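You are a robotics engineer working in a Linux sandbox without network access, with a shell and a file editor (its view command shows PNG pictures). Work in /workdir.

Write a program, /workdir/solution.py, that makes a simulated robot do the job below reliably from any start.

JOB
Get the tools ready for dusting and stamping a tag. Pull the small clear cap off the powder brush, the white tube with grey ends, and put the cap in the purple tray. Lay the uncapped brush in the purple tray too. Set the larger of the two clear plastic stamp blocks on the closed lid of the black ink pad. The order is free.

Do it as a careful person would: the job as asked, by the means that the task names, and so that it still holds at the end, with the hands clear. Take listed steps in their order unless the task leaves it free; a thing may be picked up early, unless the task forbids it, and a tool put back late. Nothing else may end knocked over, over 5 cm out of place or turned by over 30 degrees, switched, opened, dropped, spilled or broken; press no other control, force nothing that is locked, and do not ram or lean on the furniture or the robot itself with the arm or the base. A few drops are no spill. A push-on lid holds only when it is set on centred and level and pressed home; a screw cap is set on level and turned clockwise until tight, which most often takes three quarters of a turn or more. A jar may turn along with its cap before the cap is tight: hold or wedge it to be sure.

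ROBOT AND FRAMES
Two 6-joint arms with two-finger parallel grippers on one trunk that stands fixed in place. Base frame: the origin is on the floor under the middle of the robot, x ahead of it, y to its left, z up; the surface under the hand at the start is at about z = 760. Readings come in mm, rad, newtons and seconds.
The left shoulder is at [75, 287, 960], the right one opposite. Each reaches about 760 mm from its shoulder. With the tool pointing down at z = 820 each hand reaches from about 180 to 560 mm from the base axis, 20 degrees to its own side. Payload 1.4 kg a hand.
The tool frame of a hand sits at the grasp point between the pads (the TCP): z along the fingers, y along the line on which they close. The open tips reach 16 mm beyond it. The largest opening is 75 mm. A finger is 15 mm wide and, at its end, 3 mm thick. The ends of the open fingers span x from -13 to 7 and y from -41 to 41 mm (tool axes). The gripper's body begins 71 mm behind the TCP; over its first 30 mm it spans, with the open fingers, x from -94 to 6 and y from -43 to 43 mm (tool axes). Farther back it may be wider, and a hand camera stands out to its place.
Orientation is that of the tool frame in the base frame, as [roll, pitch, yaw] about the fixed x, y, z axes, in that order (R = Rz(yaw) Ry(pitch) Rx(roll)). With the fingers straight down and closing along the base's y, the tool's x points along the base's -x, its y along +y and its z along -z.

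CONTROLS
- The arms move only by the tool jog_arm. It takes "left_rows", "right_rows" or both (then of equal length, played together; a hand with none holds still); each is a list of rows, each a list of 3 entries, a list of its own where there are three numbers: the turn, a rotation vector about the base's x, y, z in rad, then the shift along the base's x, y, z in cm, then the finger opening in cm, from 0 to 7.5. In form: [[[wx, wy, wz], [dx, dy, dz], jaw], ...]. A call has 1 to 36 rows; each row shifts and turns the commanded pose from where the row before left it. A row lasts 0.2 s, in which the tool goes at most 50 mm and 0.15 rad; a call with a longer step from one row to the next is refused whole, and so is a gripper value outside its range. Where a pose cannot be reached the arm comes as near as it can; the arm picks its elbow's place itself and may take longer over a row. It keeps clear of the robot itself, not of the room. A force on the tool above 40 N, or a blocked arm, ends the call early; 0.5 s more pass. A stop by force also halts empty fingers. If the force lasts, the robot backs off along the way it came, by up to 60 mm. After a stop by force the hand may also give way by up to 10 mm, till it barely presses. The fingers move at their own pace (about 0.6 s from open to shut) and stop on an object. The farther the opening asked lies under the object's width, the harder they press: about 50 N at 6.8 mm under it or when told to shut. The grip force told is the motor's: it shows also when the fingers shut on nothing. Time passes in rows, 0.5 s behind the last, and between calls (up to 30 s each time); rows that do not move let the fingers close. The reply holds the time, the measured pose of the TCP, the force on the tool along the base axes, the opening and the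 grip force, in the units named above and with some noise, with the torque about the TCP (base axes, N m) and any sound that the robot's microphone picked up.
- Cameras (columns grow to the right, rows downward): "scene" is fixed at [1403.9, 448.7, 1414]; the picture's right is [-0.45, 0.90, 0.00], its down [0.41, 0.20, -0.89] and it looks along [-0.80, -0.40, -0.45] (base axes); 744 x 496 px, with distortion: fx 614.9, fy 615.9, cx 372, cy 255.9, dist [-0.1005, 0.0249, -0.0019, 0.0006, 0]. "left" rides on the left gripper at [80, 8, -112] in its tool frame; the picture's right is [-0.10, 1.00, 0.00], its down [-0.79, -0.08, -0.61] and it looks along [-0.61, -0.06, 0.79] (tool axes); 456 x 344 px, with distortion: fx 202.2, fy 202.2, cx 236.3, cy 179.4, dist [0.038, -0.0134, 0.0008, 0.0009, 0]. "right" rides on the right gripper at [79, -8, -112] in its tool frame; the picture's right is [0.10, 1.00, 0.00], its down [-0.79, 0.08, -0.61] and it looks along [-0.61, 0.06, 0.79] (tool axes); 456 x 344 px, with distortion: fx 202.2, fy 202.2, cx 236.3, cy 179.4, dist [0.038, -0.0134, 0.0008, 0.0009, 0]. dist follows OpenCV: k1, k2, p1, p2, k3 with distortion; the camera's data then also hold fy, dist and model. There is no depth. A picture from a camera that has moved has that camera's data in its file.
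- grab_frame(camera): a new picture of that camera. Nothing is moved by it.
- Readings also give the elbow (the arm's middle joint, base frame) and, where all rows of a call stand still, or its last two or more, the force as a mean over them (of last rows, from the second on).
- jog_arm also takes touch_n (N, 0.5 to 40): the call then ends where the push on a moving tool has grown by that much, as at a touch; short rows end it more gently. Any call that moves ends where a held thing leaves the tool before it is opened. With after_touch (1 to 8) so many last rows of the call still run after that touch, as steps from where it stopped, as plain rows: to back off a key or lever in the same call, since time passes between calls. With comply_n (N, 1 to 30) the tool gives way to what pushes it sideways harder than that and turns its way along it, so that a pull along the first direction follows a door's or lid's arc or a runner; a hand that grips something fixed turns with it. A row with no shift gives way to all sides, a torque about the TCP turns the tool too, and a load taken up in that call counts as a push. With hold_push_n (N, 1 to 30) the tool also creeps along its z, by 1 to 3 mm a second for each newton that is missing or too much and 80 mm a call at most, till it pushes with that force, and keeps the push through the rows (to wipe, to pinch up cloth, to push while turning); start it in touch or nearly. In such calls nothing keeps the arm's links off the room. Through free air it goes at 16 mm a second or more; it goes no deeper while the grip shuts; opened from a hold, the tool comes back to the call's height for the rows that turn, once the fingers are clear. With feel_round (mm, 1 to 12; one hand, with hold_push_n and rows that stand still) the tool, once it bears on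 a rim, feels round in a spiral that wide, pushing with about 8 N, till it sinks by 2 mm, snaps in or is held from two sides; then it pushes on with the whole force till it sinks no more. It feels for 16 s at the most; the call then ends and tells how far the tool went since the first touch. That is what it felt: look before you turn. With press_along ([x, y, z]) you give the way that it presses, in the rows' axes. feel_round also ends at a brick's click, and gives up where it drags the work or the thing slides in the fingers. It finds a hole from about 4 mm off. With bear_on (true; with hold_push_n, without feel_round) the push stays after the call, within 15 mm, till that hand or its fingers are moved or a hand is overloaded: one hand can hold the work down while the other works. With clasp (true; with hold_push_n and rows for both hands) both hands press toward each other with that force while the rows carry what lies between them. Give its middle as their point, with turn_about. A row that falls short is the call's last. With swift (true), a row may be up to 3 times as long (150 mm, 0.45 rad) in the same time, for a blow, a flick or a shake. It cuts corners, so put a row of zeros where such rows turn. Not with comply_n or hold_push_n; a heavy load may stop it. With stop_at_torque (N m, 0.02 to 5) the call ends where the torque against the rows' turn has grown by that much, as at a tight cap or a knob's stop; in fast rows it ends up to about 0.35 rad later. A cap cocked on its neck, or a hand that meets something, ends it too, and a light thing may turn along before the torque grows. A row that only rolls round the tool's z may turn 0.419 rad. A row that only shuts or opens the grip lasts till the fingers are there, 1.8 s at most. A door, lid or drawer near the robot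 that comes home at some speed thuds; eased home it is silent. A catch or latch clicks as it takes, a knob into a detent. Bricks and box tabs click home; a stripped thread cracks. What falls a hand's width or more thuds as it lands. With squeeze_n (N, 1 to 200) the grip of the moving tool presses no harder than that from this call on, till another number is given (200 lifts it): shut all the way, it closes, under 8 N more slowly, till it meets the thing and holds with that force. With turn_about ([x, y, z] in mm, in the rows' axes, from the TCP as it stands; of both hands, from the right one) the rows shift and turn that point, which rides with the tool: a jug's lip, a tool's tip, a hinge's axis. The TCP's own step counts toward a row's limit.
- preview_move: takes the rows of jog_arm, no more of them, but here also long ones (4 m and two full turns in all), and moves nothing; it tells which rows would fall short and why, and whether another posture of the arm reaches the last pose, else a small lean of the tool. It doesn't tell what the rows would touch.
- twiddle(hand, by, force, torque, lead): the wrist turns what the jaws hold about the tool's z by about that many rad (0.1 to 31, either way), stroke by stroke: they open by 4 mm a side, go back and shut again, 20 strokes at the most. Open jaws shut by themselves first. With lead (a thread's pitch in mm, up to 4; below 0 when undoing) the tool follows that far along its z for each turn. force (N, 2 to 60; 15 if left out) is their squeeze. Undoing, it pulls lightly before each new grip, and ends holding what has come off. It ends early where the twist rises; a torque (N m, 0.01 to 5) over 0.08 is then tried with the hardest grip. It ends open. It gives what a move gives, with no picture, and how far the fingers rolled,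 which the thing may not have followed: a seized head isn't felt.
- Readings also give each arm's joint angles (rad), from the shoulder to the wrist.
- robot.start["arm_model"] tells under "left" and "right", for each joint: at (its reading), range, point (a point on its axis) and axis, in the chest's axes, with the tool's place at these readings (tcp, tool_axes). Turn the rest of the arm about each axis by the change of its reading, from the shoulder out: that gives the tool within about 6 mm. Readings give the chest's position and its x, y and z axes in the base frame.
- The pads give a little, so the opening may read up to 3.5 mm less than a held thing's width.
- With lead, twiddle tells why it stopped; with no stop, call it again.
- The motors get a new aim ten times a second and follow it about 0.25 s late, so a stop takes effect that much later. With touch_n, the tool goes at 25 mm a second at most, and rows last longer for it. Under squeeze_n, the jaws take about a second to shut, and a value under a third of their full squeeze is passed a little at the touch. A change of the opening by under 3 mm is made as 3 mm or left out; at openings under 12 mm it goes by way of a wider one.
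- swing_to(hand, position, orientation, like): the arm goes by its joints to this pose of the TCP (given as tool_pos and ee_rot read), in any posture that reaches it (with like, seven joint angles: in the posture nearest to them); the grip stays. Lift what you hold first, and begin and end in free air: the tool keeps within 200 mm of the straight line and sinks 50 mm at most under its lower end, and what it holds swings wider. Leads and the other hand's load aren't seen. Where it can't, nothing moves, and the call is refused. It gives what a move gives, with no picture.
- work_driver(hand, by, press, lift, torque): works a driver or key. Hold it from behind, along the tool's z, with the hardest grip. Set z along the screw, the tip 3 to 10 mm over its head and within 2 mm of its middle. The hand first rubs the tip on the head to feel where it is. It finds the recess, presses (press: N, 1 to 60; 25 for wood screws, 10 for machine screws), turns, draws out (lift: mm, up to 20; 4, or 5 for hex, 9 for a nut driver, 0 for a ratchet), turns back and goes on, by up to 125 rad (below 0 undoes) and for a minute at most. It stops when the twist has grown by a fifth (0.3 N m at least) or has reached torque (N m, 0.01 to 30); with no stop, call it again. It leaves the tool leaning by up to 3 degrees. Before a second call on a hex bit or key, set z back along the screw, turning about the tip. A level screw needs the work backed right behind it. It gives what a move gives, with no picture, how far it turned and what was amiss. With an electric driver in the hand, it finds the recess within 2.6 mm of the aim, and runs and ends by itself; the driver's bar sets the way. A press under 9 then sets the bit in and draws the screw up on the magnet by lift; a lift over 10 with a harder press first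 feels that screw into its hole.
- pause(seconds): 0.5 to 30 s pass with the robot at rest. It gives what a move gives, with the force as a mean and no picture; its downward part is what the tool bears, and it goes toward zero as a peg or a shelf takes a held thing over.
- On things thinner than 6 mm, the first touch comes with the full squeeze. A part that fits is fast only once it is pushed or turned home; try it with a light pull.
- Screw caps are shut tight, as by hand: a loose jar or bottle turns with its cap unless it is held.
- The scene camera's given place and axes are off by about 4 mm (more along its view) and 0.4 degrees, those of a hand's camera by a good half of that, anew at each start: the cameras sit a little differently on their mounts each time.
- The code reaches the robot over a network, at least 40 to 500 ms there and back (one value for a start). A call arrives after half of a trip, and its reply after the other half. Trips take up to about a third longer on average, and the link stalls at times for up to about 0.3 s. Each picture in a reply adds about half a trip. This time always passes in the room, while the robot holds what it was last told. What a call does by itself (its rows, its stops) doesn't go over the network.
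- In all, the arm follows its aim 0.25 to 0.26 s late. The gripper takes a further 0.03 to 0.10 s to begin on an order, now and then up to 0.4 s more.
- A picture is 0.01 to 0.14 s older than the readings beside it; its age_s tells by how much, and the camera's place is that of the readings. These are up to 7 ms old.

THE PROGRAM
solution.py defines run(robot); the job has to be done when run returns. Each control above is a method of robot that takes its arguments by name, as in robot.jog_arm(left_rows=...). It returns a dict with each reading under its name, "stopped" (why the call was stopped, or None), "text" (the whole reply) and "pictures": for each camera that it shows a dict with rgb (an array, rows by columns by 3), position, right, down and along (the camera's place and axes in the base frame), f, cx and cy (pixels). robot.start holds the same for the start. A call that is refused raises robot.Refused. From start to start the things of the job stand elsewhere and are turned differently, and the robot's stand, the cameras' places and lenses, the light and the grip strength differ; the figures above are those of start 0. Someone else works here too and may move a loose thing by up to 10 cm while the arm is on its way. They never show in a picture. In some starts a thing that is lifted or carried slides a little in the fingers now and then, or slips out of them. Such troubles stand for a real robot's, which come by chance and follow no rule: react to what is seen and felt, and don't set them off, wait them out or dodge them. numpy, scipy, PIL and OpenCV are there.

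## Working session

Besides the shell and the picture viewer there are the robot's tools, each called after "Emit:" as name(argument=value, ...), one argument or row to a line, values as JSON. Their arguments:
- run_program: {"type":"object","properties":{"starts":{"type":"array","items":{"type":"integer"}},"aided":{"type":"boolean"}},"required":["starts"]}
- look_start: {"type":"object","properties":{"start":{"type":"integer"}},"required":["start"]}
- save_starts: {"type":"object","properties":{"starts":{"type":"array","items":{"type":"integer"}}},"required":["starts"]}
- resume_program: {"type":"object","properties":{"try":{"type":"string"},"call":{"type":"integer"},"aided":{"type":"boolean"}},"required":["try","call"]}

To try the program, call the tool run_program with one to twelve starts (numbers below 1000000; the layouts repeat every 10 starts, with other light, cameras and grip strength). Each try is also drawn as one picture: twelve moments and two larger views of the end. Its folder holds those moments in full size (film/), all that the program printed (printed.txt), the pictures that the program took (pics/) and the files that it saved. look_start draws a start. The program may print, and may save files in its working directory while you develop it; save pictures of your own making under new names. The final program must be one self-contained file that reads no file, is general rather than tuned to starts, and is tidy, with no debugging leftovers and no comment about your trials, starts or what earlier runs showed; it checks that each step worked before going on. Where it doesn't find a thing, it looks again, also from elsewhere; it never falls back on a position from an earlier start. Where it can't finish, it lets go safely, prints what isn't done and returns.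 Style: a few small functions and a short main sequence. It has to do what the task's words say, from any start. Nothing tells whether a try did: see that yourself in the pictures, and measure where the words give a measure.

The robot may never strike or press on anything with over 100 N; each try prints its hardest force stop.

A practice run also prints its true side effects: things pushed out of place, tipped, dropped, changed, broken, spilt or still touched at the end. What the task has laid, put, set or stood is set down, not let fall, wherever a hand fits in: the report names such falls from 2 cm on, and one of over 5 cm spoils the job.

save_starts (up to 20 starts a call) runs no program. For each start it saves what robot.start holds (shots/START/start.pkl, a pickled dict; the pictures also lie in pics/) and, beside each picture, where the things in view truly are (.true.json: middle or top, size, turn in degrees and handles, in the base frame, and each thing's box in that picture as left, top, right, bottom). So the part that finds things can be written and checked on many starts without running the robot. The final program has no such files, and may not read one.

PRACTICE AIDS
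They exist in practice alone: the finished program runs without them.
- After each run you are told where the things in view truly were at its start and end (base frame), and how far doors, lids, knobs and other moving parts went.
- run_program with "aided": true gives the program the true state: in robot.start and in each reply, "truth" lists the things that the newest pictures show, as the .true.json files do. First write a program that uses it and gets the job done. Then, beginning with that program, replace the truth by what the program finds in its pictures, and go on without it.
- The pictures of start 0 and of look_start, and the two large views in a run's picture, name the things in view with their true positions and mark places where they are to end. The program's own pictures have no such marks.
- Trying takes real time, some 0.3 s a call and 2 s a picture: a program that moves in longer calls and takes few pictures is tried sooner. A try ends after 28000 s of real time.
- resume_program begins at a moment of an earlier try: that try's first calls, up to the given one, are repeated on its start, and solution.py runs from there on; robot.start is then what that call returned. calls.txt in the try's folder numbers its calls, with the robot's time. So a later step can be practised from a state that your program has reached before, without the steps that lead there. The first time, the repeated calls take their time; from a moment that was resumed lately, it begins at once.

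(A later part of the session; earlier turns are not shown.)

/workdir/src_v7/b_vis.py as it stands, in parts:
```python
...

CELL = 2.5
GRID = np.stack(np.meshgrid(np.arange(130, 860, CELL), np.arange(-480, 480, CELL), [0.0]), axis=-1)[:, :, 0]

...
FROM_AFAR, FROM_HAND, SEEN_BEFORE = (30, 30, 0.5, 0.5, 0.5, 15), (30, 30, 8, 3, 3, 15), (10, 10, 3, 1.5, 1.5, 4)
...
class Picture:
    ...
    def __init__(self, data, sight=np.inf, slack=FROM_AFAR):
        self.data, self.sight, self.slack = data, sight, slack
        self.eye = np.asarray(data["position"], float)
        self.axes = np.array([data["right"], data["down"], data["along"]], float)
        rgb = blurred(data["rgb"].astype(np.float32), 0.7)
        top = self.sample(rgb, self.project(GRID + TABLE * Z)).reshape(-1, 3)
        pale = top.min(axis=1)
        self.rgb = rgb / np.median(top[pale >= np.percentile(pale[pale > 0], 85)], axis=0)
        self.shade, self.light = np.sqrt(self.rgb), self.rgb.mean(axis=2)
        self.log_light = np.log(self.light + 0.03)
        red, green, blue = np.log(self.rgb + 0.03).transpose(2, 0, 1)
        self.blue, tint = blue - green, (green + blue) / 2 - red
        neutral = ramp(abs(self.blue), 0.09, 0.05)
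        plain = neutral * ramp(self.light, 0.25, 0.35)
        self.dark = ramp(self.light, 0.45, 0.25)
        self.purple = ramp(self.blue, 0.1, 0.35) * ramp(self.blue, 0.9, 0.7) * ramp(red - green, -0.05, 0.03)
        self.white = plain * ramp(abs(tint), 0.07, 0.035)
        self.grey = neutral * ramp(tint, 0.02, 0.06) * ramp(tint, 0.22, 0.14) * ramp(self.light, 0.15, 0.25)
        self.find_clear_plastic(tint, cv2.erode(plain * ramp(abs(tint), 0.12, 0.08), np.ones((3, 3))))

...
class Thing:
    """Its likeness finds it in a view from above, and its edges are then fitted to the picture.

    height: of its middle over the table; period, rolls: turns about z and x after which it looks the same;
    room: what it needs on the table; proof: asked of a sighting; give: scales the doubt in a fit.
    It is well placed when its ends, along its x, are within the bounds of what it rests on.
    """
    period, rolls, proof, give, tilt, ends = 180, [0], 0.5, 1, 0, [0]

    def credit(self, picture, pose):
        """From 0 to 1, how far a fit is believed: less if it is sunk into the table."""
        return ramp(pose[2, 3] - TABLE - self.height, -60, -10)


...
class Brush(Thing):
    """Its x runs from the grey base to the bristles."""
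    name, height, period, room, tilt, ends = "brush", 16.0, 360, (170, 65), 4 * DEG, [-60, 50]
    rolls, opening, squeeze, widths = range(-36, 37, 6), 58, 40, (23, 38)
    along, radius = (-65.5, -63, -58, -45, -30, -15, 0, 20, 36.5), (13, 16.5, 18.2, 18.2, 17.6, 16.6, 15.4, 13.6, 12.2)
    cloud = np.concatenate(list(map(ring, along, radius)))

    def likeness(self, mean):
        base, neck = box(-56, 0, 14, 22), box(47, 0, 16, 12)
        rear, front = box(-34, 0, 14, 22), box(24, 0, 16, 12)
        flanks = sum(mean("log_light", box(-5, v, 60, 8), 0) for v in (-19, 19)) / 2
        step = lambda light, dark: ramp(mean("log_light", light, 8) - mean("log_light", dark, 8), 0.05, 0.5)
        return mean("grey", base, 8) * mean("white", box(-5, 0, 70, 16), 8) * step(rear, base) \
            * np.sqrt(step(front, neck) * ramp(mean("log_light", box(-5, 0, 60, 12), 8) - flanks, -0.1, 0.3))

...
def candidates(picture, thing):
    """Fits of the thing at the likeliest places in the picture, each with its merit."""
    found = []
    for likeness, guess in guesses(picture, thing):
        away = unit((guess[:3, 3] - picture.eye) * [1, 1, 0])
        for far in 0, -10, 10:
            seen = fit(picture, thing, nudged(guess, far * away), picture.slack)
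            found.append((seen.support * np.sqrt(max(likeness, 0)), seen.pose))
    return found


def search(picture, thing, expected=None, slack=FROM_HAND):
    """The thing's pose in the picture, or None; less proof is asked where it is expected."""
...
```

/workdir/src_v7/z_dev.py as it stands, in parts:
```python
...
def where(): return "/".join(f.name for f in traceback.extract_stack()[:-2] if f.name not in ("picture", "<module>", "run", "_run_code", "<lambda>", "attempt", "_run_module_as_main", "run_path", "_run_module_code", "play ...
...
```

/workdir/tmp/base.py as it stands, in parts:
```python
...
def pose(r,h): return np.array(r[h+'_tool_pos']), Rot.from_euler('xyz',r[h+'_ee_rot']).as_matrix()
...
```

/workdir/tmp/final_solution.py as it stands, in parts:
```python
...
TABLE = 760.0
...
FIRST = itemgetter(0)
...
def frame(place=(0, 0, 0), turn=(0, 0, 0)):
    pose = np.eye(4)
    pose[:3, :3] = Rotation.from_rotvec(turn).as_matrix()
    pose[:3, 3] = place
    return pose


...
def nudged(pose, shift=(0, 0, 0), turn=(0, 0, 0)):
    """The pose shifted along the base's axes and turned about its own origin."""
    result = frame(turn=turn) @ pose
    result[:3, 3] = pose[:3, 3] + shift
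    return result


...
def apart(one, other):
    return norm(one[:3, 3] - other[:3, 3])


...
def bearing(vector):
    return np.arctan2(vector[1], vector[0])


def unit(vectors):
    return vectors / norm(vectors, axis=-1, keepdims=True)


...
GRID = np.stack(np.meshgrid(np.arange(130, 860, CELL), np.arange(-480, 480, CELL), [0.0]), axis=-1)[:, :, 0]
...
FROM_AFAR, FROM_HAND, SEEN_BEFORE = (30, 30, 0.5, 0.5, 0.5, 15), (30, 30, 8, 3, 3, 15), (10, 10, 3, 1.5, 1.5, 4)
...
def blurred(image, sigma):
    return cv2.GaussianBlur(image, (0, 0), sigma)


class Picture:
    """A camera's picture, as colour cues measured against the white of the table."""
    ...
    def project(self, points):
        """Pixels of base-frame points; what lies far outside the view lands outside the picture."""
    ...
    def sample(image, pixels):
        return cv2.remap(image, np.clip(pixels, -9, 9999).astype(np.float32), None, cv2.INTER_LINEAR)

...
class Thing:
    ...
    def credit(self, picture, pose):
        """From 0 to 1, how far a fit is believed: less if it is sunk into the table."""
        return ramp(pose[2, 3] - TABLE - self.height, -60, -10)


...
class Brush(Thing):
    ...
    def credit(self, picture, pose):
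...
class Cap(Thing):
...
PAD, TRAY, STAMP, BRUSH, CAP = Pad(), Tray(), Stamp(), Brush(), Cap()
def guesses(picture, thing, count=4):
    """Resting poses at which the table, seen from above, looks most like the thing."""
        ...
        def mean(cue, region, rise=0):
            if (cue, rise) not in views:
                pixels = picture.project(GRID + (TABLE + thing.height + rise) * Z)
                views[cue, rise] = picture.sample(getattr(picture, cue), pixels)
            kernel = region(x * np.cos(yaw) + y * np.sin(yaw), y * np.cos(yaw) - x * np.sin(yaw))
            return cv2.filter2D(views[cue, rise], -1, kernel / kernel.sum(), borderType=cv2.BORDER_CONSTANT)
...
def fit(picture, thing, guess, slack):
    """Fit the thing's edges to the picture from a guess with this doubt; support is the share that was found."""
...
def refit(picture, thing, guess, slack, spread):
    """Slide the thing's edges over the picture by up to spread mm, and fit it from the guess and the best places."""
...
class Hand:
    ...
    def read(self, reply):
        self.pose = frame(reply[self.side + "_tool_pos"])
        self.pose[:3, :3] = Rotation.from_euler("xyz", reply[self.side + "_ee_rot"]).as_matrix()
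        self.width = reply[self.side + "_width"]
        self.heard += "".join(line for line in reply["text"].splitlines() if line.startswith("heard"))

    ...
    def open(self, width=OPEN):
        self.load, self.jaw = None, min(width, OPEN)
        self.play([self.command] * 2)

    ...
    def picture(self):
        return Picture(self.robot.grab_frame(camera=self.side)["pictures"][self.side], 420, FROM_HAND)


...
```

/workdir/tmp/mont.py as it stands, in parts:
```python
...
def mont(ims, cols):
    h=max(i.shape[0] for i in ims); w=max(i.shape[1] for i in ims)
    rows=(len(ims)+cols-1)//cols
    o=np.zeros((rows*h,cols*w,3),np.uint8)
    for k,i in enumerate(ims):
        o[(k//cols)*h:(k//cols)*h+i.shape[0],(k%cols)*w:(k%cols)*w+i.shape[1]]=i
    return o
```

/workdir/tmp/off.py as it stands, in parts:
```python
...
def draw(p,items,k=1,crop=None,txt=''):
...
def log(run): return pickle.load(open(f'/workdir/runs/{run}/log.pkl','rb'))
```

```bash
cd /workdir && cat build.sh; echo ---; cat tmp/show.py; echo ---; cat tmp/redo.py; echo ---; cat tmp/bench.py; echo ---; cat src/z_dev.py; echo ---; cat tmp/off.py; ls runs | tail -30; nproc
```

```text
#!/bin/sh
cd /workdir; cat src/a_geo.py src/b_vis.py src/c_arm.py src/d_job.py > solution.py
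[ "$1" = final ] || cat src/z_dev.py >> solution.py
python -m py_compile solution.py
---
"""python tmp/show.py RUN first last [cols] [out] : pictures of a run with the last fit of each thing drawn"""
import sys, pickle, os; sys.path.insert(0,'/workdir/tmp')
exec(open('/workdir/src/a_geo.py').read()+open('/workdir/src/b_vis.py').read())
from mont import mont
L=pickle.load(open(f'/workdir/runs/{sys.argv[1]}/log.pkl','rb'))
idx=eval(sys.argv[2]) if len(sys.argv)>2 else range(len(L))
cols=int(sys.argv[3]) if len(sys.argv)>3 else 4
sc=float(sys.argv[5]) if len(sys.argv)>5 else 1
ims=[]
for i in idx:
    e=L[i]; p=Picture(e['data']); im=cv2.cvtColor(e['data']['rgb'],cv2.COLOR_RGB2BGR)
    k=sc*456/im.shape[1] if len(idx)>1 else sc
    im=cv2.resize(im,None,fx=k,fy=k,interpolation=cv2.INTER_CUBIC)
    best={}
    for n,g,pose,s in e.get('result',e['fits']):
        if pose is not None: best[n]=(pose,s)
    txt=f"{i} {e['cam']} {e['tag'][-28:]}"
    for j,(n,(pose,s)) in enumerate(best.items()):
        th=globals()[n]()
        pts=np.concatenate([e_.points for e_ in th.edges(apply(inv(pose),p.eye))])
        for u in p.project(apply(pose,pts)): cv2.circle(im,(int(round((u[0]+.5)*k-.5)),int(round((u[1]+.5)*k-.5))),0,(0,0,255),-1)
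        cv2.putText(im,f"{n} {s:.2f}",(3,28+14*j),0,0.45,(0,0,255),1)
    cv2.putText(im,txt,(3,12),0,0.45,(255,0,0),1)
    ims.append(im)
out=sys.argv[4] if len(sys.argv)>4 else 'm0'
cv2.imwrite(f'/workdir/tmp/{out}.png',mont(ims,cols)); print(len(L))
---
"""python tmp/redo.py THING from_run : redo the logged expected searches and show what changed"""
exec(open('/workdir/tmp/off.py').read())
import glob
from multiprocessing import Pool
TH=globals()[sys.argv[1]]; D=[]
for d in sorted(glob.glob('/workdir/runs/0*_start*')):
    r=d.split('/')[-1]
    if r<sys.argv[2] or not os.path.exists(d+'/log.pkl'): continue
    prev=None
    for i,e in enumerate(log(r)):
        for n,exp,res,s in e['result']:
            if n==type(TH).__name__ and exp is not None and e['cam']!='scene' and not any(k in e['tag'] for k in('check_grip','pull_cap')) and s<0.75 and not (TH is STAMP and any(q[0]=='Pad' for q in e['result'])):
                D.append((f'{r[1:3]}_{r[9:]}.{i}',e['data'],exp,res,s,SEEN_BEFORE if prev==(i-1,e['tag']) else FROM_HAND))
            if n==type(TH).__name__: prev=(i,e['tag'])
def one(k):
    n,data,exp,res,s,slack=D[k]; p=Picture(data,480,FROM_HAND); r=search(p,TH,exp,slack)
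    return r,(0 if r is None else fit(p,TH,r,(1,1,1,.3,.3,.3)).support)
if __name__=='__main__':
    with Pool(2) as P: R_=P.map(one,range(len(D)))
    ims=[]
    for (n,data,exp,res,s,slack),(r,s2) in zip(D,R_):
        if (r is None)!=(res is None) or (r is not None and norm(r[:3,3]-res[:3,3])>6):
            ims.append(draw(Picture(data),[(TH,exp if res is None else res)]+([] if r is None else [(TH,r)]),1,None,f'{n} {s:.2f}>{s2:.2f}'))
            print(n,'exp',exp[:3,3].round(),'old',None if res is None else res[:3,3].round(),'new',None if r is None else r[:3,3].round(),'%.2f %.2f'%(s,s2))
    print(len(D),'sup old',np.percentile([d[4] for d in D],[5,10,25,50]),'new',np.percentile([r[1] for r in R_],[5,10,25,50]))
    if ims: cv2.imwrite('/workdir/tmp/m0.png',mont(ims[:16],4))
---
"""python tmp/bench.py THING [every] : global search against the truth"""
exec(open('/workdir/tmp/off.py').read())
import glob,json,time
from multiprocessing import Pool
TH=globals()[sys.argv[1]]; EV=int(sys.argv[2]) if len(sys.argv)>2 else 3
NAME={STAMP:'large clear stamp',BRUSH:'anti-static powder brush',PAD:'ink pad lid',TRAY:'powder tray',CAP:'brush cap'}[TH]
D=[]
for d in sorted(glob.glob('/workdir/runs/0*_start*')):
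    r=d.split('/')[-1]
    if r<'020' or r=='024_start48' or not os.path.exists(d+'/log.pkl'): continue
    last=None
    for i,e in enumerate(log(r)):
        if e['truth'] is None: continue
        t=[t for t in e['truth'] if t['name']==NAME]; last=t[0] if t else last
        if any(s in e['tag'] for s in('check_grip','pull_cap')) or last is None: continue
        if e['cam']!='scene' and (e['hands'][e['cam']][2]<70 and 'lies' not in e['tag'] and not e['tag'].endswith('deliver')) : continue
        z=last['centre'][2]
        if TH is CAP:
            b=[q for q in e['truth'] if 'powder brush' in q['name']]
            if not t or z>790 or (b and norm(np.subtract(last['centre'],b[0]['centre']))<60 and last['tilt']>20 and z<776): last=dict(last,centre=[0,0,0]); t=[]
        ok=bool(t) and z<(769 if TH is STAMP else 790)
        if e['cam']=='scene' or (i+len(r)+sum(map(ord,r)))%EV==0 or (TH is CAP and ok): D.append((f'{r[1:3]}_{r[9:]}.{i}',e['data'],e['cam'],np.array(last['centre']),ok))
if TH is not CAP:
  for s in range(40):
    st=pickle.load(open(f'/workdir/shots/{s}/start.pkl','rb')); J=json.load(open(glob.glob(f'/workdir/shots/{s}/pics/*scene*.true.json')[0])); J=J if isinstance(J,list) else J['things']
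    t=[t for t in J if t['name']==NAME]
    if t: D.append((f's{s}',st['pictures']['scene'],'scene',np.array(t[0].get('centre',t[0].get('top'))),True))
def one(k):
    n,data,cam,c,ok=D[k]; p=Picture(data,*((480,FROM_HAND) if cam!='scene' else ()))
    t0=time.time(); found=[(m*TH.colours(p,q),q) for m,q in candidates(p,TH)]; u=p.project(c); dt=time.time()-t0
    good=lambda q: norm(p.project(q[:3,3])-u)<(28 if cam!='scene' else 20)
    vis=ok and (cam=='scene' or (norm(c-p.eye)<380 and 50<u[0]<406 and 40<u[1]<150))
    return vis,max([(m,q) for m,q in found if good(q)] or [(0,frame(c))],key=FIRST),max([(m,q) for m,q in found if norm(p.project(q[:3,3])-u)>45] or [(0,frame(c))],key=FIRST),dt
if __name__=='__main__':
    with Pool(2) as P: R_=P.map(one,range(len(D)))
    ims=[]
    for kind in 'scene','hand':
        S=[(d,r) for d,r in zip(D,R_) if (d[2]=='scene')==(kind=='scene')]
        pos=[r[1][0] for d,r in S if r[0]]; neg=[r[2][0] for d,r in S]
        print(kind,'pos',len(pos),np.percentile(pos,[0,5,10,25,50]),'miss',sum(x<=TH.proof for x in pos),'| neg',len(neg),np.percentile(neg,[50,90,98,100]),'false',sum(x>TH.proof for x in neg),'t %.1f'%np.mean([r[3] for d,r in S]))
        for d,r in S:
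            for bad,(m,q),col in (r[0] and r[1][0]<=TH.proof,r[1],(0,0,255)),(r[2][0]>TH.proof-.05,r[2],(255,0,0)):
                if bad: ims.append(draw(Picture(d[1]),[(TH,q)],1,150)); cv2.putText(ims[-1],f'{d[0]} {m:.2f}',(2,12),0,0.45,col,1)
    if ims: cv2.imwrite('/workdir/tmp/m0.png',mont(ims[:40],10))
---


# ---- dev logging
import pickle, time, traceback
_lw, _sap = lies_well, stamp_at_pad
def lies_well(bench, hand, thing, ground):
    r = _lw(bench, hand, thing, ground); note("LIES", thing.name, r, apply(inv(bench.places[ground]) @ bench.places[thing], np.outer(thing.ends, X)).round().tolist()); return r
def stamp_at_pad(picture, pad):
    r = _sap(picture, pad); sup = [f[3] for f in picture.entry["fits"] if f[2] is r] or [0]
    picture.entry["result"].append(("Stamp", pad, r, sup[0])); note("atpad", None if r is None else apply(inv(pad), r[:3, 3]).round(), "%.2f" % sup[0]); return r
LOG, NOTES = [], []
_init, _fit, _run, _search, _refit = Picture.__init__, fit, run, search, refit
def where(): return "/".join(f.name for f in traceback.extract_stack()[:-2] if f.name not in ("picture", "<module>", "run", "_run_code", "<lambda>", "attempt", "_run_module_as_main", "run_path", "_run_module_code", "play", "follow", "call"))
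def note(*a): NOTES.append(f"[{LAST.get('n', 0)} t{LAST.get('clock', 0):.0f} p{len(LOG) - 1}] " + " ".join(map(str, a)))
def _pinit(self, data, *a):
    _init(self, data, *a); self.entry = dict(data=data, fits=[], result=[], tag=where(), truth=LAST.get("truth"), cam=LAST.get("cam"), hands=dict(POSES), call=LAST.get("n")); LOG.append(self.entry)
Picture.__init__ = _pinit
LAST, POSES = {}, {}
def fit(picture, thing, guess, *a, **k):
    s = _fit(picture, thing, guess, *a, **k); picture.entry["fits"].append((type(thing).__name__, guess, s.pose, s.support)); return s
def search(picture, thing, expected=None, slack=FROM_HAND):
    r = _search(picture, thing, expected, slack)
    sup = [f[3] for f in picture.entry["fits"] if f[2] is r]
    picture.entry["result"].append((type(thing).__name__, expected, r, sup[0] if sup else 0))
    note("search", picture.entry["cam"], thing.name, None if r is None else r[:3, 3].round(0), "%.2f" % (sup[0] if sup else 0), "" if r is None or expected is None else difference(expected, r)[0].round(1))
    return r
def refit(picture, thing, guess, slack, spread):
    s = _refit(picture, thing, guess, slack, spread)
    if slack in (IN_HAND, IN_AIR):
        picture.entry["result"].append((type(thing).__name__, guess, s.pose, s.support))
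        note("refit", picture.entry["cam"], thing.name, "%.2f" % s.support, difference(guess, s.pose)[0].round(1), "%.0f deg" % np.degrees(np.arccos(min(1, guess[:3, 0] @ s.pose[:3, 0]))))
    return s
_td, _grip, _sb = Hand.touch_down, Hand.grip, Setback.__init__
def _td2(self, goal, doubt):
    LAST["zs"] = []; _td(self, goal, doubt); note("touch", self.side, [(round(z[self.side][0] - goal[2, 3], 1), z[self.side][1]) for z in LAST.pop("zs")], "lag %.1f strain %.2f" % (self.pose[2, 3] - self.command[2, 3], self.strain(self.pose)), difference(goal, self.pose)[0].round(1))
def _grip2(self, thing, pose):
    note("pregrip", self.side, "lag", difference(self.command, self.pose)[0].round(1), "strain %.2f" % self.strain(self.pose), "pitch/roll", np.degrees(np.arcsin(self.pose[2, :2])).round(), "in tool", (inv(self.pose) @ pose)[:3, 3].round(1))
    try: _grip(self, thing, pose)
    finally: note("grip", self.side, thing.name, self.width)
def _sb2(self, *a): _sb(self, *a); note("SETBACK", *a, where())
TRACE, _pl = [], Hand.play
def _pl2(self, poses, **k):
    try: _pl(self, poses, **k)
    finally: TRACE.append(f"{LAST.get('n')} {self.side} rows {len(poses)} cmd {self.command[:3, 3].round(1)} at {self.pose[:3, 3].round(1)} lead {np.degrees(self.joints(self.command)[0] - self.joints(self.pose)[0]).round(1)} F {LAST['reply'][self.side + '_contact_force']} w {self.width} {where()[-40:]}")
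Hand.play = _pl2
Hand.touch_down, Hand.grip, Setback.__init__ = _td2, _grip2, _sb2
class Spy:
    def __init__(self, robot): self.r = robot; self.Refused = robot.Refused; self.start = robot.start
    def __getattr__(self, name):
        def call(**k):
            r = getattr(self.r, name)(**k)
            LAST["n"] = LAST.get("n", 0) + 1
            LAST["reply"] = r
            if "clock" in r: LAST["clock"] = r["clock"]
            if name == "grab_frame": LAST.update(truth=r.get("truth"), cam=k["camera"])
            for h in ("left", "right"):
                if h + "_tool_pos" in r: POSES[h] = (r[h + "_tool_pos"], r[h + "_ee_rot"], r[h + "_width"])
            if "zs" in LAST: LAST["zs"].append({h: (r[h + "_tool_pos"][2], r[h + "_contact_force"][2]) for h in POSES})
            if r["stopped"]: note("STOP", name, r["stopped"][:200], where(), POSES)
            if "out of reach" in r["text"]: note("STOP short", [l for l in r["text"].split("\n") if "out of reach" in l], where())
            extra = [l for l in r["text"].split("\n") if "heard" in l or "sound" in l]
            if extra: note("SOUND", extra)
            return r
        return call
def run(robot):
    np.set_printoptions(precision=2, suppress=True, linewidth=160, legacy="1.25")
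    try: _run(Spy(robot))
    finally:
        pickle.dump(LOG, open("log.pkl", "wb")); open("trace.txt", "w").write("\n".join(TRACE) + "\n"); open("notes.txt", "w").write("\n".join(NOTES) + "\n")
---
import sys, pickle, os; sys.path.insert(0,'/workdir/tmp')
exec(open('/workdir/src/a_geo.py').read()+open('/workdir/src/b_vis.py').read()+open('/workdir/src/c_arm.py').read()+open('/workdir/src/d_job.py').read())
np.set_printoptions(precision=2, suppress=True, linewidth=160)
class R: start=pickle.load(open('/workdir/shots/0/start.pkl','rb'))
left,right=Hand(R,'left'),Hand(R,'right')
from mont import mont
def draw(p,items,k=1,crop=None,txt=''):
    im=cv2.cvtColor(p.data['rgb'],cv2.COLOR_RGB2BGR)
    if crop is None: x0=y0=0
    else:
        x0,y0=[int(max(0,min(c-crop/2,m-crop))) for c,m in zip(p.project(items[0][1][:3,3]),im.shape[1::-1])]; im=im[y0:y0+crop,x0:x0+crop]
    im=cv2.resize(im,None,fx=k,fy=k,interpolation=cv2.INTER_CUBIC)
    for (th,pose),col in zip(items,[(0,0,255),(0,200,0),(255,0,0),(0,200,255)]):
        pts=np.concatenate([e_.points for e_ in th.edges(apply(inv(pose),p.eye))])
        for u in p.project(apply(pose,pts)): cv2.circle(im,(int(round((u[0]-x0+.5)*k-.5)),int(round((u[1]-y0+.5)*k-.5))),int(k>2),col,-1)
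    cv2.putText(im,txt,(3,12),0,0.45,(0,0,255),1)
    return im
def log(run): return pickle.load(open(f'/workdir/runs/{run}/log.pkl','rb'))
028_start105
028_start106
028_start107
028_start108
028_start109
029_start110
029_start111
029_start112
029_start113
029_start114
029_start115
029_start116
029_start117
029_start118
029_start119
030_start120
030_start121
030_start122
030_start123
030_start124
030_start125
030_start126
030_start127
030_start128
030_start129
031_start71
031_start72
031_start74
031_start76
031_start79
2
```

```bash
cd /workdir && cat > tmp/why.py <<'EOF'
"""why the brush is missed in given pictures"""
exec(open('/workdir/tmp/off.py').read())
ims=[]
for run,idx in (('031_start74',(45,46,47,48,56,57)),('028_start109',(24,))):
    L=log(run)
    for i in idx:
        e=L[i]; p=Picture(e['data'],420,FROM_HAND); raw=e['data']['rgb']
        top=p.sample(blurred(raw.astype(np.float32),0.7),p.project(GRID+TABLE*Z)).reshape(-1,3); pale=top.min(1)
        w=np.median(top[pale>=np.percentile(pale[pale>0],85)],axis=0)
        t=[q for q in (e['truth'] or []) if 'powder brush' in q['name']]
        c=np.array(t[0]['centre']) if t else None
        print(run,i,e['cam'],'white',w.round(),'clipped %.2f'%(raw.max(2)>=253).mean(),'truth',c,'px',None if c is None else p.project(c).round(),'dist',None if c is None else round(norm(c-p.eye)))
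        for lk,g in guesses(p,BRUSH):
            ss=[fit(p,BRUSH,nudged(g,far*unit((g[:3,3]-p.eye)*[1,1,0])),FROM_HAND) for far in (0,-10,10)]
            print('    like %.2f'%lk,p.project(g[:3,3]).round(),[('%.2f'%s.support,'%.2f'%BRUSH.credit(p,s.pose)) for s in ss])
        g8=lambda a:cv2.cvtColor((np.clip(a,0,1)*255).astype(np.uint8),cv2.COLOR_GRAY2BGR)
        ims+=[cv2.cvtColor(raw,cv2.COLOR_RGB2BGR),g8(p.white),g8(p.grey)]
cv2.imwrite('/workdir/tmp/m0.png',cv2.resize(mont(ims,6),None,fx=.7,fy=.7,interpolation=cv2.INTER_AREA))
EOF
OMP_NUM_THREADS=1 python tmp/why.py
```

```text
031_start74 45 left white [254. 245. 228.] clipped 0.04 truth [494.  74. 775.] px [238.  99.] dist 257
    like 0.43 [235. 105.] [('0.55', '1.00'), ('0.51', '1.00'), ('0.44', '0.97')]
    like 0.33 [206. 148.] [('0.29', '1.00'), ('0.30', '1.00'), ('0.20', '0.50')]
    like 0.32 [222. 153.] [('0.43', '1.00'), ('0.39', '1.00'), ('0.41', '1.00')]
    like 0.28 [262. 148.] [('0.33', '1.00'), ('0.31', '1.00'), ('0.33', '1.00')]
031_start74 46 left white [255. 253. 236.] clipped 0.06 truth [494.  74. 775.] px [284.  66.] dist 238
    like 0.15 [269. 157.] [('0.27', '0.52'), ('0.26', '0.53'), ('0.25', '0.51')]
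    like 0.14 [322. 154.] [('0.28', '0.64'), ('0.21', '0.51'), ('0.26', '0.50')]
    like 0.13 [236. 131.] [('0.28', '0.69'), ('0.28', '0.60'), ('0.29', '0.95')]
    like 0.10 [274.  71.] [('0.92', '1.00'), ('0.91', '1.00'), ('0.94', '1.00')]
031_start74 47 left white [255. 247. 230.] clipped 0.06 truth [494.  74. 775.] px [233. 143.] dist 335
    like 0.27 [ 56. 137.] [('0.40', '0.48'), ('0.38', '0.43'), ('0.39', '0.44')]
    like 0.26 [233. 146.] [('0.63', '1.00'), ('0.58', '1.00'), ('0.61', '1.00')]
    like 0.26 [ 93. 143.] [('0.20', '0.73'), ('0.22', '0.98'), ('0.21', '0.81')]
    like 0.26 [193. 166.] [('0.20', '1.00'), ('0.20', '1.00'), ('0.19', '1.00')]
031_start74 48 left white [255. 252. 235.] clipped 0.07 truth [494.  74. 775.] px [120. 144.] dist 366
    like 0.05 [127. 153.] [('0.44', '0.53'), ('0.47', '0.51'), ('0.41', '0.50')]
    like 0.02 [135. 159.] [('0.42', '0.53'), ('0.42', '0.61'), ('0.36', '0.50')]
    like 0.01 [122. 158.] [('0.82', '0.50'), ('0.81', '0.50'), ('0.83', '0.50')]
    like 0.00 [322. 153.] [('0.26', '0.50'), ('0.21', '0.50'), ('0.22', '0.62')]
031_start74 56 left white [255. 255. 252.] clipped 0.21 truth [494.  74. 775.] px [237.  97.] dist 256
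    like 0.17 [275. 162.] [('0.27', '0.50'), ('0.22', '1.00'), ('0.28', '0.50')]
    like 0.12 [269. 158.] [('0.18', '0.50'), ('0.15', '0.50'), ('0.20', '0.50')]
    like 0.09 [258. 158.] [('0.13', '0.50'), ('0.06', '0.50'), ('0.15', '0.50')]
    like 0.07 [265. 164.] [('0.25', '0.50'), ('0.10', '0.50'), ('0.24', '0.50')]
031_start74 57 left white [249. 238. 221.] clipped 0.01 truth [494.  74. 775.] px [288.  68.] dist 241
    like 0.56 [281.  72.] [('0.95', '1.00'), ('0.92', '1.00'), ('0.95', '1.00')]
    like 0.43 [240. 133.] [('0.26', '1.00'), ('0.20', '1.00'), ('0.24', '1.00')]
    like 0.43 [284. 134.] [('0.38', '1.00'), ('0.35', '1.00'), ('0.26', '1.00')]
    like 0.37 [272. 161.] [('0.21', '1.00'), ('0.26', '1.00'), ('0.23', '1.00')]
028_start109 24 left white [254. 254. 244.] clipped 0.17 truth None px None dist None
    like 0.13 [320. 157.] [('0.22', '0.72'), ('0.23', '0.50'), ('0.21', '0.50')]
    like 0.12 [ 93. 204.] [('0.50', '0.56'), ('0.52', '0.50'), ('0.50', '0.54')]
    like 0.11 [269. 156.] [('0.27', '0.55'), ('0.28', '0.50'), ('0.31', '0.52')]
    like 0.09 [386. 155.] [('0.20', '0.50'), ('0.19', '0.50'), ('0.19', '0.50')]
```

View /workdir/tmp/m0.png

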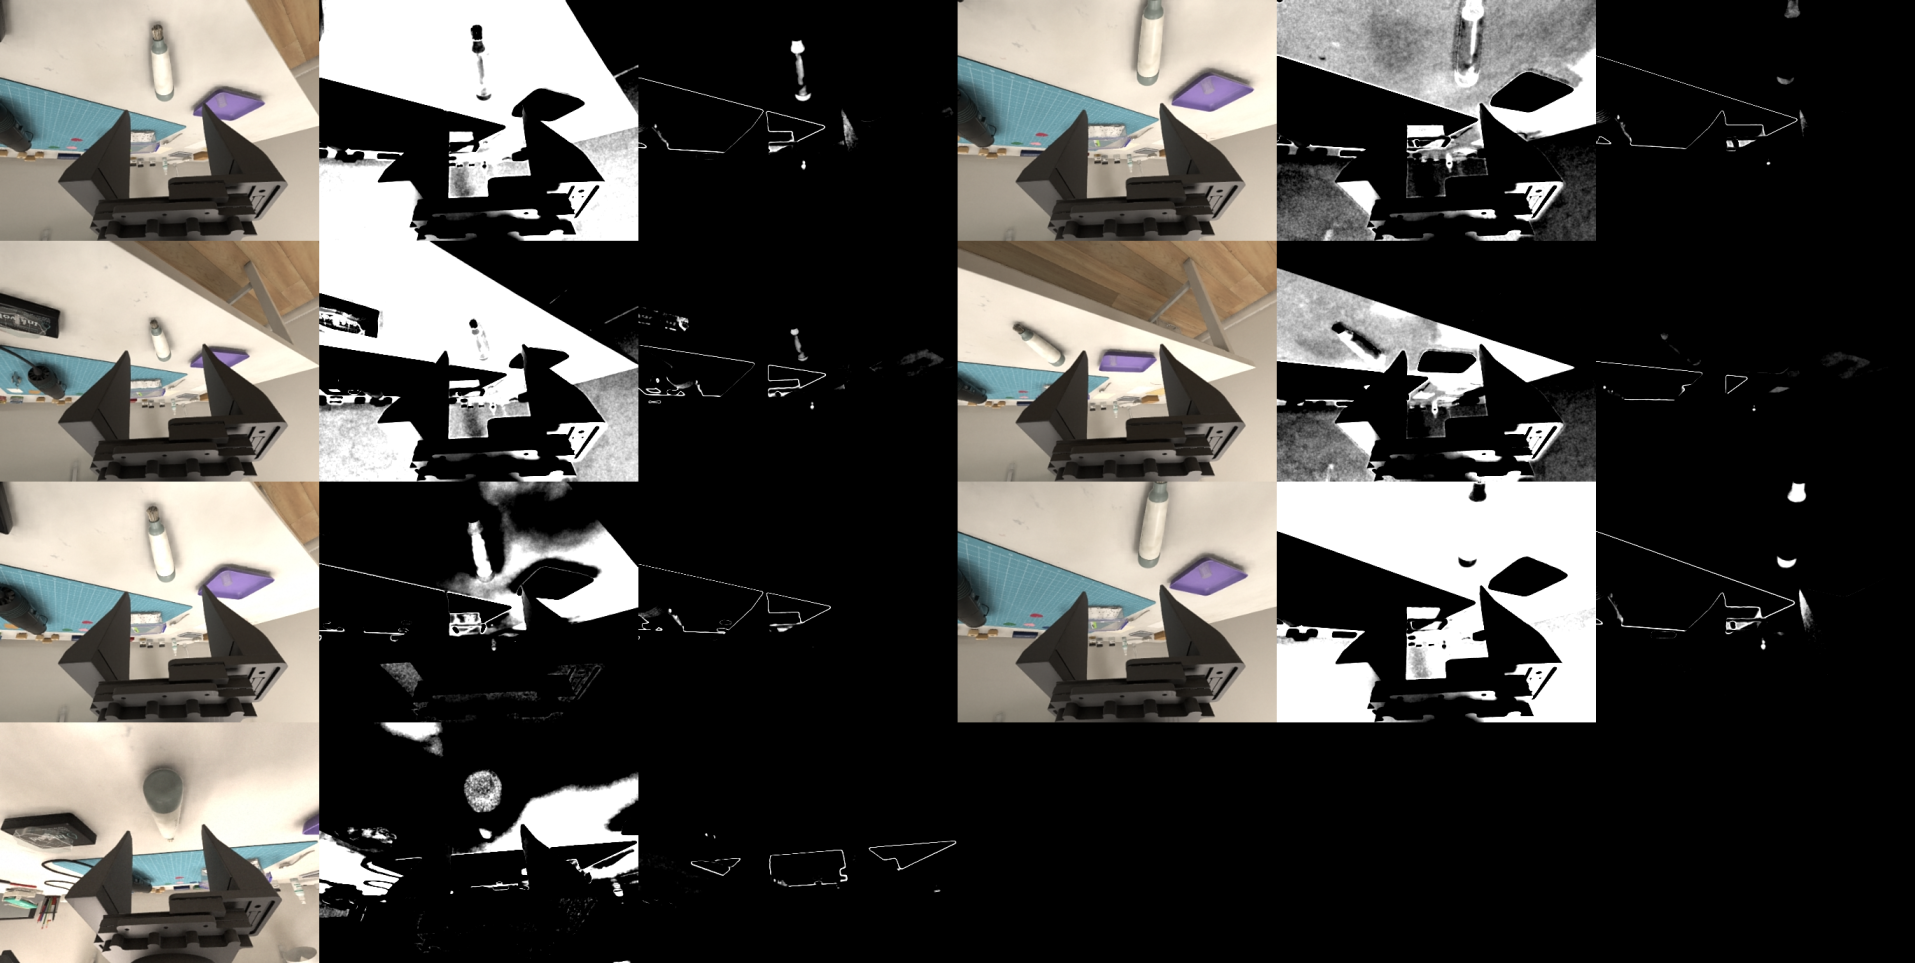

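```bash
cd /workdir && cp src/b_vis.py tmp/b_vis_old.py && python - <<'EOF'
s=open('src/b_vis.py').read()
old='''        pale = top.min(axis=1)
        self.rgb = rgb / np.median(top[pale >= np.percentile(pale[pale > 0], 85)], axis=0)
'''
new='''        pale = top.min(axis=1) * (top.max(axis=1) < CLIPPED)
        balanced = rgb / np.median(top[pale >= np.percentile(pale[pale > 0], 85)], axis=0)
        self.rgb = np.where(rgb < CLIPPED, balanced, balanced.max(axis=2, keepdims=True))
'''
assert old in s
s=s.replace(old,new).replace("CELL = 2.5\n","CELL, CLIPPED = 2.5, 250\n")
open('src/b_vis.py','w').write(s)
EOF
OMP_NUM_THREADS=1 python tmp/why.py
cat > tmp/clipstat.py <<'EOF'
exec(open('/workdir/tmp/off.py').read())
import glob,collections
C=collections.Counter(); N=collections.Counter(); out=[]
for d in sorted(glob.glob('/workdir/runs/0*_start*')):
    r=d.split('/')[-1]
    if r<'020' or not os.path.exists(d+'/log.pkl'): continue
    for i,e in enumerate(log(r)):
        raw=e['data']['rgb']; f=(raw.max(2)>=250).mean()
        k='scene' if e['cam']=='scene' else 'hand'
        N[k]+=1
        for t in (0.002,0.02,0.05,0.15): C[k,t]+=f>t
        out.append((r,i,f))
print(N,sorted(C.items())); pickle.dump(out,open('/workdir/tmp/clip.pkl','wb'))
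EOF
OMP_NUM_THREADS=1 python tmp/clipstat.py
```

```text
031_start74 45 left white [254. 245. 228.] clipped 0.04 truth [494.  74. 775.] px [238.  99.] dist 257
    like 0.54 [235. 107.] [('0.94', '1.00'), ('0.95', '1.00'), ('0.96', '1.00')]
    like 0.35 [206. 148.] [('0.31', '0.72'), ('0.30', '0.63'), ('0.23', '0.50')]
    like 0.35 [264. 167.] [('0.34', '1.00'), ('0.35', '1.00'), ('0.38', '1.00')]
    like 0.34 [222. 153.] [('0.44', '1.00'), ('0.39', '1.00'), ('0.39', '1.00')]
031_start74 46 left white [255. 253. 236.] clipped 0.06 truth [494.  74. 775.] px [284.  66.] dist 238
    like 0.57 [279.  72.] [('0.46', '0.48'), ('0.43', '1.00'), ('0.46', '0.49')]
    like 0.52 [322. 154.] [('0.27', '1.00'), ('0.20', '0.86'), ('0.26', '0.50')]
    like 0.43 [240. 133.] [('0.24', '1.00'), ('0.26', '1.00'), ('0.24', '1.00')]
    like 0.42 [285. 132.] [('0.32', '1.00'), ('0.31', '1.00'), ('0.20', '1.00')]
031_start74 47 left white [255. 247. 230.] clipped 0.06 truth [494.  74. 775.] px [233. 143.] dist 335
    like 0.39 [233. 146.] [('0.64', '1.00'), ('0.62', '1.00'), ('0.60', '1.00')]
    like 0.31 [ 57. 137.] [('0.31', '1.00'), ('0.31', '0.50'), ('0.32', '1.00')]
    like 0.31 [ 93. 143.] [('0.21', '0.77'), ('0.23', '0.91'), ('0.19', '0.77')]
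    like 0.30 [ 75. 145.] [('0.45', '0.50'), ('0.45', '0.50'), ('0.26', '0.50')]
031_start74 48 left white [255. 252. 235.] clipped 0.07 truth [494.  74. 775.] px [120. 144.] dist 366
    like 0.61 [129. 151.] [('0.50', '1.00'), ('0.53', '1.00'), ('0.46', '0.50')]
    like 0.34 [137. 159.] [('0.46', '1.00'), ('0.51', '1.00'), ('0.34', '0.50')]
    like 0.19 [123. 156.] [('0.89', '1.00'), ('0.89', '1.00'), ('0.89', '1.00')]
    like 0.11 [317. 153.] [('0.29', '0.90'), ('0.29', '1.00'), ('0.29', '1.00')]
031_start74 56 left white [255. 255. 252.] clipped 0.21 truth [494.  74. 775.] px [237.  97.] dist 256
    like 0.50 [237. 104.] [('0.49', '1.00'), ('0.61', '1.00'), ('0.45', '0.47')]
    like 0.35 [267. 146.] [('0.30', '1.00'), ('0.38', '1.00'), ('0.31', '1.00')]
    like 0.34 [206. 147.] [('0.38', '1.00'), ('0.30', '0.85'), ('0.24', '0.50')]
    like 0.34 [265. 166.] [('0.35', '1.00'), ('0.34', '1.00'), ('0.34', '1.00')]
031_start74 57 left white [249. 238. 221.] clipped 0.01 truth [494.  74. 775.] px [288.  68.] dist 241
    like 0.56 [281.  72.] [('0.95', '1.00'), ('0.91', '1.00'), ('0.95', '1.00')]
    like 0.44 [240. 133.] [('0.26', '1.00'), ('0.21', '1.00'), ('0.23', '1.00')]
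    like 0.43 [284. 134.] [('0.37', '1.00'), ('0.37', '1.00'), ('0.29', '1.00')]
    like 0.38 [272. 161.] [('0.22', '1.00'), ('0.24', '1.00'), ('0.26', '1.00')]
028_start109 24 left white [254. 254. 244.] clipped 0.17 truth None px None dist None
    like 0.28 [323. 158.] [('0.23', '1.00'), ('0.18', '1.00'), ('0.17', '0.50')]
    like 0.27 [273. 154.] [('0.25', '1.00'), ('0.22', '1.00'), ('0.26', '0.64')]
    like 0.25 [107. 168.] [('0.42', '0.50'), ('0.45', '0.50'), ('0.41', '0.50')]
    like 0.22 [ 92. 205.] [('0.50', '0.50'), ('0.57', '0.50'), ('0.57', '0.50')]
Counter({'hand': 2332, 'scene': 199}) [(('hand', 0.002), np.int64(412)), (('hand', 0.02), np.int64(207)), (('hand', 0.05), np.int64(129)), (('hand', 0.15), np.int64(38)), (('scene', 0.002), np.int64(26)), (('scene', 0.02), np.int64(15)), (('scene', 0.05), np.int64(11)), (('scene', 0.15), np.int64(0))]
```

```bash
cd /workdir && cat > tmp/why2.py <<'EOF'
exec(open('/workdir/tmp/off.py').read())
ims=[]
L=log('031_start74')
for i in (45,46,47,48,56,57):
    e=L[i]; p=Picture(e['data'],420,FROM_HAND)
    lk,g=next(guesses(p,BRUSH))
    s=fit(p,BRUSH,g,FROM_HAND); s2=refit(p,BRUSH,g,FROM_HAND,30); s3=fit(p,BRUSH,s.pose,FROM_HAND)
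    print(i,'%.2f'%lk,g[:3,3].round(),'fit',s.pose[:3,3].round(),'%.2f'%s.support,'refit',s2.pose[:3,3].round(),'%.2f'%s2.support,'again %.2f'%s3.support)
    ims.append(draw(p,[(BRUSH,g),(BRUSH,s.pose),(BRUSH,s2.pose)],3,150,str(i)))
cv2.imwrite('/workdir/tmp/m0.png',mont(ims,3))
EOF
OMP_NUM_THREADS=1 python tmp/why2.py; cat tmp/cred.py | head -40
```

```text
45 0.54 [505.  70. 776.] fit [496.  66. 772.] 0.94 refit [495.  66. 773.] 0.97 again 0.94
46 0.57 [500.  70. 776.] fit [518.  69. 764.] 0.46 refit [518.  69. 764.] 0.46 again 0.44
47 0.39 [500.  72. 776.] fit [507.  65. 775.] 0.64 refit [512.  64. 773.] 0.65 again 0.76
48 0.61 [515.  72. 776.] fit [505.  77. 782.] 0.50 refit [529.  39. 746.] 0.52 again 0.49
56 0.50 [502.  72. 776.] fit [492.  66. 787.] 0.49 refit [492.  66. 787.] 0.49 again 0.51
57 0.56 [498.  68. 776.] fit [492.  65. 772.] 0.95 refit [492.  66. 771.] 0.96 again 0.94
exec(open('/workdir/tmp/off.py').read())
import glob
ims=[]
for d in sorted(glob.glob('/workdir/runs/0*_start*')):
    r=d.split('/')[-1]
    if r<'026' or not os.path.exists(d+'/log.pkl'): continue
    for i,g in enumerate(log(r)):
        if 'approach' in g['tag'] and g['cam']=='left' and g['result'] and g['result'][0][0]=='Brush':
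            n,exp,res,s=g['result'][0]
            if s>0.62: continue
            p=Picture(g['data'],420,FROM_HAND)
            near=[f for f in g['fits'] if apart(f[2],exp)<35]
            b=max(near,key=lambda f:f[3]); pose=b[2]
            eye=unit(apply(inv(pose),p.eye))
            facing = unit(eye * [0, 1, 1])
            def share(cue, start, end):
                along = np.linspace(start, end, 12)
                line = np.outer(along, X) + np.outer(np.interp(along, BRUSH.along, BRUSH.radius), facing)
                return p.sample(cue, p.project(apply(pose, line[None]))).mean()
            print(r,i,'None' if res is None else 'ok  ','view %.0f best %.2f credit %.2f white %.2f grey %.2f'%(np.degrees(np.arccos(-eye[0])),b[3],BRUSH.credit(p,pose),share(p.white,-40,32),share(p.grey,-62,-48)),difference(exp,pose)[0].round(1))
            if res is None or s<0.45: ims.append(draw(p,[(BRUSH,pose)],2.5,150,f'{r[9:]}.{i} {b[3]:.2f}'))
cv2.imwrite('/workdir/tmp/m0.png',mont(ims[:10],5))
```

View /workdir/tmp/m0.png

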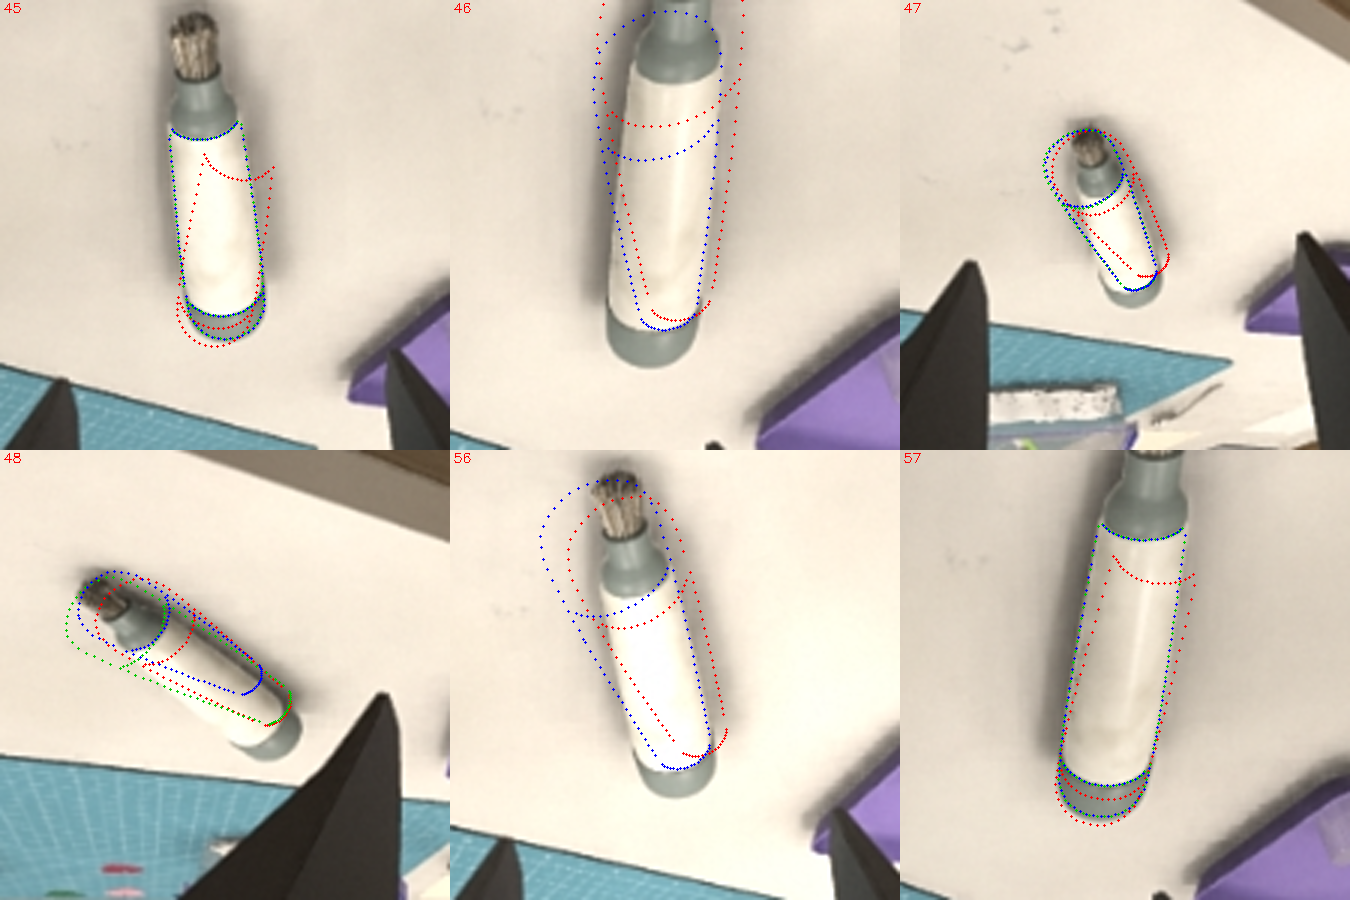

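```bash
cd /workdir && python - <<'EOF'
s=open('src/b_vis.py').read()
def sub(a,b):
    global s
    assert s.count(a)==1,a
    s=s.replace(a,b)
sub('''        for far in 0, -10, 10:
            seen = fit(picture, thing, nudged(guess, far * away), picture.slack)
''','''        for far, way in product((0, -10, 10), thing.ways):
            seen = fit(picture, thing, nudged(guess @ way, far * away), picture.slack)
''')
sub('''    It is well placed when its ends, along its x, are within the bounds of what it rests on.
    """
    period, rolls, proof, give, tilt, ends = 180, [0], 0.5, 1, 0, [0]
''','''    ways: the ways round that its likeness does not tell apart.
    It is well placed when its ends, along its x, are within the bounds of what it rests on.
    """
    period, rolls, proof, give, tilt, ends, ways = 180, [0], 0.5, 1, 0, [0], [frame()]
''')
sub('''    cloud = np.concatenate(list(map(ring, along, radius)))
''','''    cloud, ways = np.concatenate(list(map(ring, along, radius))), [frame(), frame(-15 * X, np.pi * Z)]
''')
open('src/b_vis.py','w').write(s)
EOF
OMP_NUM_THREADS=1 python - <<'EOF'
exec(open('/workdir/tmp/off.py').read())
import time
L=log('031_start74')
print([q for q in L[45]['truth'] if 'powder brush' in q['name']])
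for i in (45,46,47,48,56,57):
    p=Picture(L[i]['data'],420,FROM_HAND); t=time.time()
    m,q=max(((m*BRUSH.credit(p,q),q) for m,q in candidates(p,BRUSH)),key=FIRST)
    print(i,'%.2f'%m,q[:3,3].round(),round(np.degrees(bearing(q[:3,0]))),'%.1fs'%(time.time()-t))
L=log('028_start109'); e=L[24]; print(e['tag'],[(n,None if r is None else r[:3,3].round(),s) for n,x,r,s in e['result']])
p=Picture(e['data'],420,FROM_HAND); r=search(p,BRUSH,e['result'][0][1],SEEN_BEFORE); print(e['result'][0][1][:3,3].round(),None if r is None else r[:3,3].round())
EOF
```

```text
[{'name': 'anti-static powder brush', 'centre': [494.0, 74.0, 775.0], 'size': [37.0, 37.0, 131.0], 'yaw': -102.0, 'tilt': 95, 'foot_top_z': [745.0, 805.0]}]
45 0.70 [496.  66. 772.] 179 2.9s
46 0.70 [491.  65. 772.] 179 2.8s
47 0.59 [505.  64. 768.] -179 2.8s
48 0.68 [507.  62. 779.] -179 2.7s
56 0.69 [497.  65. 772.] 179 2.8s
57 0.71 [491.  65. 772.] 179 2.7s
stow_brush/place/fetch/pick/approach [('Brush', None, 0)]
[399. -55. 769.] [400. -54. 770.]
```

```bash
cd /workdir && cat > tmp/ab.py <<'EOF'
"""old against new vision on the logged searches"""
exec(open('/workdir/tmp/off.py').read())
import glob
from multiprocessing import Pool
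OLD={'__name__':'old'}; exec(open('/workdir/src/a_geo.py').read()+open('/workdir/tmp/b_vis_old.py').read(),OLD); NEW=globals()
clip={(r,i):f for r,i,f in pickle.load(open('/workdir/tmp/clip.pkl','rb'))}
D=[]
for d in sorted(glob.glob('/workdir/runs/0*_start*')):
    r=d.split('/')[-1]
    if r<'022' or not os.path.exists(d+'/log.pkl'): continue
    prev={}
    for i,e in enumerate(log(r)):
        for n,exp,res,s in e['result']:
            kind='search'
            if 'check_grip' in e['tag']: kind='hand'
            if 'pull_cap' in e['tag']: kind='air'
            if n=='Stamp' and any(q[0]=='Pad' for q in e['result']) and exp is not None and abs(exp[2,3]-[q for q in e['result'] if q[0]=='Pad'][0][2][2,3] if [q for q in e['result'] if q[0]=='Pad'][0][2] is not None else 1)<1e-9: kind='pad'
            again=prev.get(n)==(i-1,e['tag']); prev[n]=(i,e['tag'])
            if clip.get((r,i),0)>0.002 or (n=='Brush' and kind=='search' and (exp is None or s<0.75)):
                D.append((f'{r[1:3]}_{r[9:]}.{i}',e['data'],e['cam'],n,kind,exp,again,clip.get((r,i),0)))
def go(M,k):
    name,data,cam,n,kind,exp,again,f=D[k]
    p=M['Picture'](data,*((420,M['FROM_HAND']) if cam!='scene' else ()))
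    th=M['OfferedBrush']() if n=='OfferedBrush' else M[n.upper()]
    if kind=='hand': return tuple(M['refit'](p,th,exp,M['IN_HAND'],16))
    if kind=='air': return tuple(M['refit'](p,th,exp,M['IN_AIR'],16 if again else 50))
    r=M['stamp_at_pad'](p,exp) if kind=='pad' else M['search'](p,th,exp,M['SEEN_BEFORE'] if again else M['FROM_HAND'])
    return r,(0 if r is None else M['fit'](p,th,r,(1,1,1,.3,.3,.3)).support)
def one(k): return go(OLD,k),go(NEW,k)
if __name__=='__main__':
    print(len(D),flush=True)
    with Pool(2) as P: R_=P.map(one,range(len(D)),4)
    pickle.dump((D,R_),open('/workdir/tmp/ab.pkl','wb'))
EOF
OMP_NUM_THREADS=1 timeout 3000 python tmp/ab.py
```

```text
669
Still running in the background as job /tmp/bash_jobs.1000/1159800ff688 (pid 9019).
```

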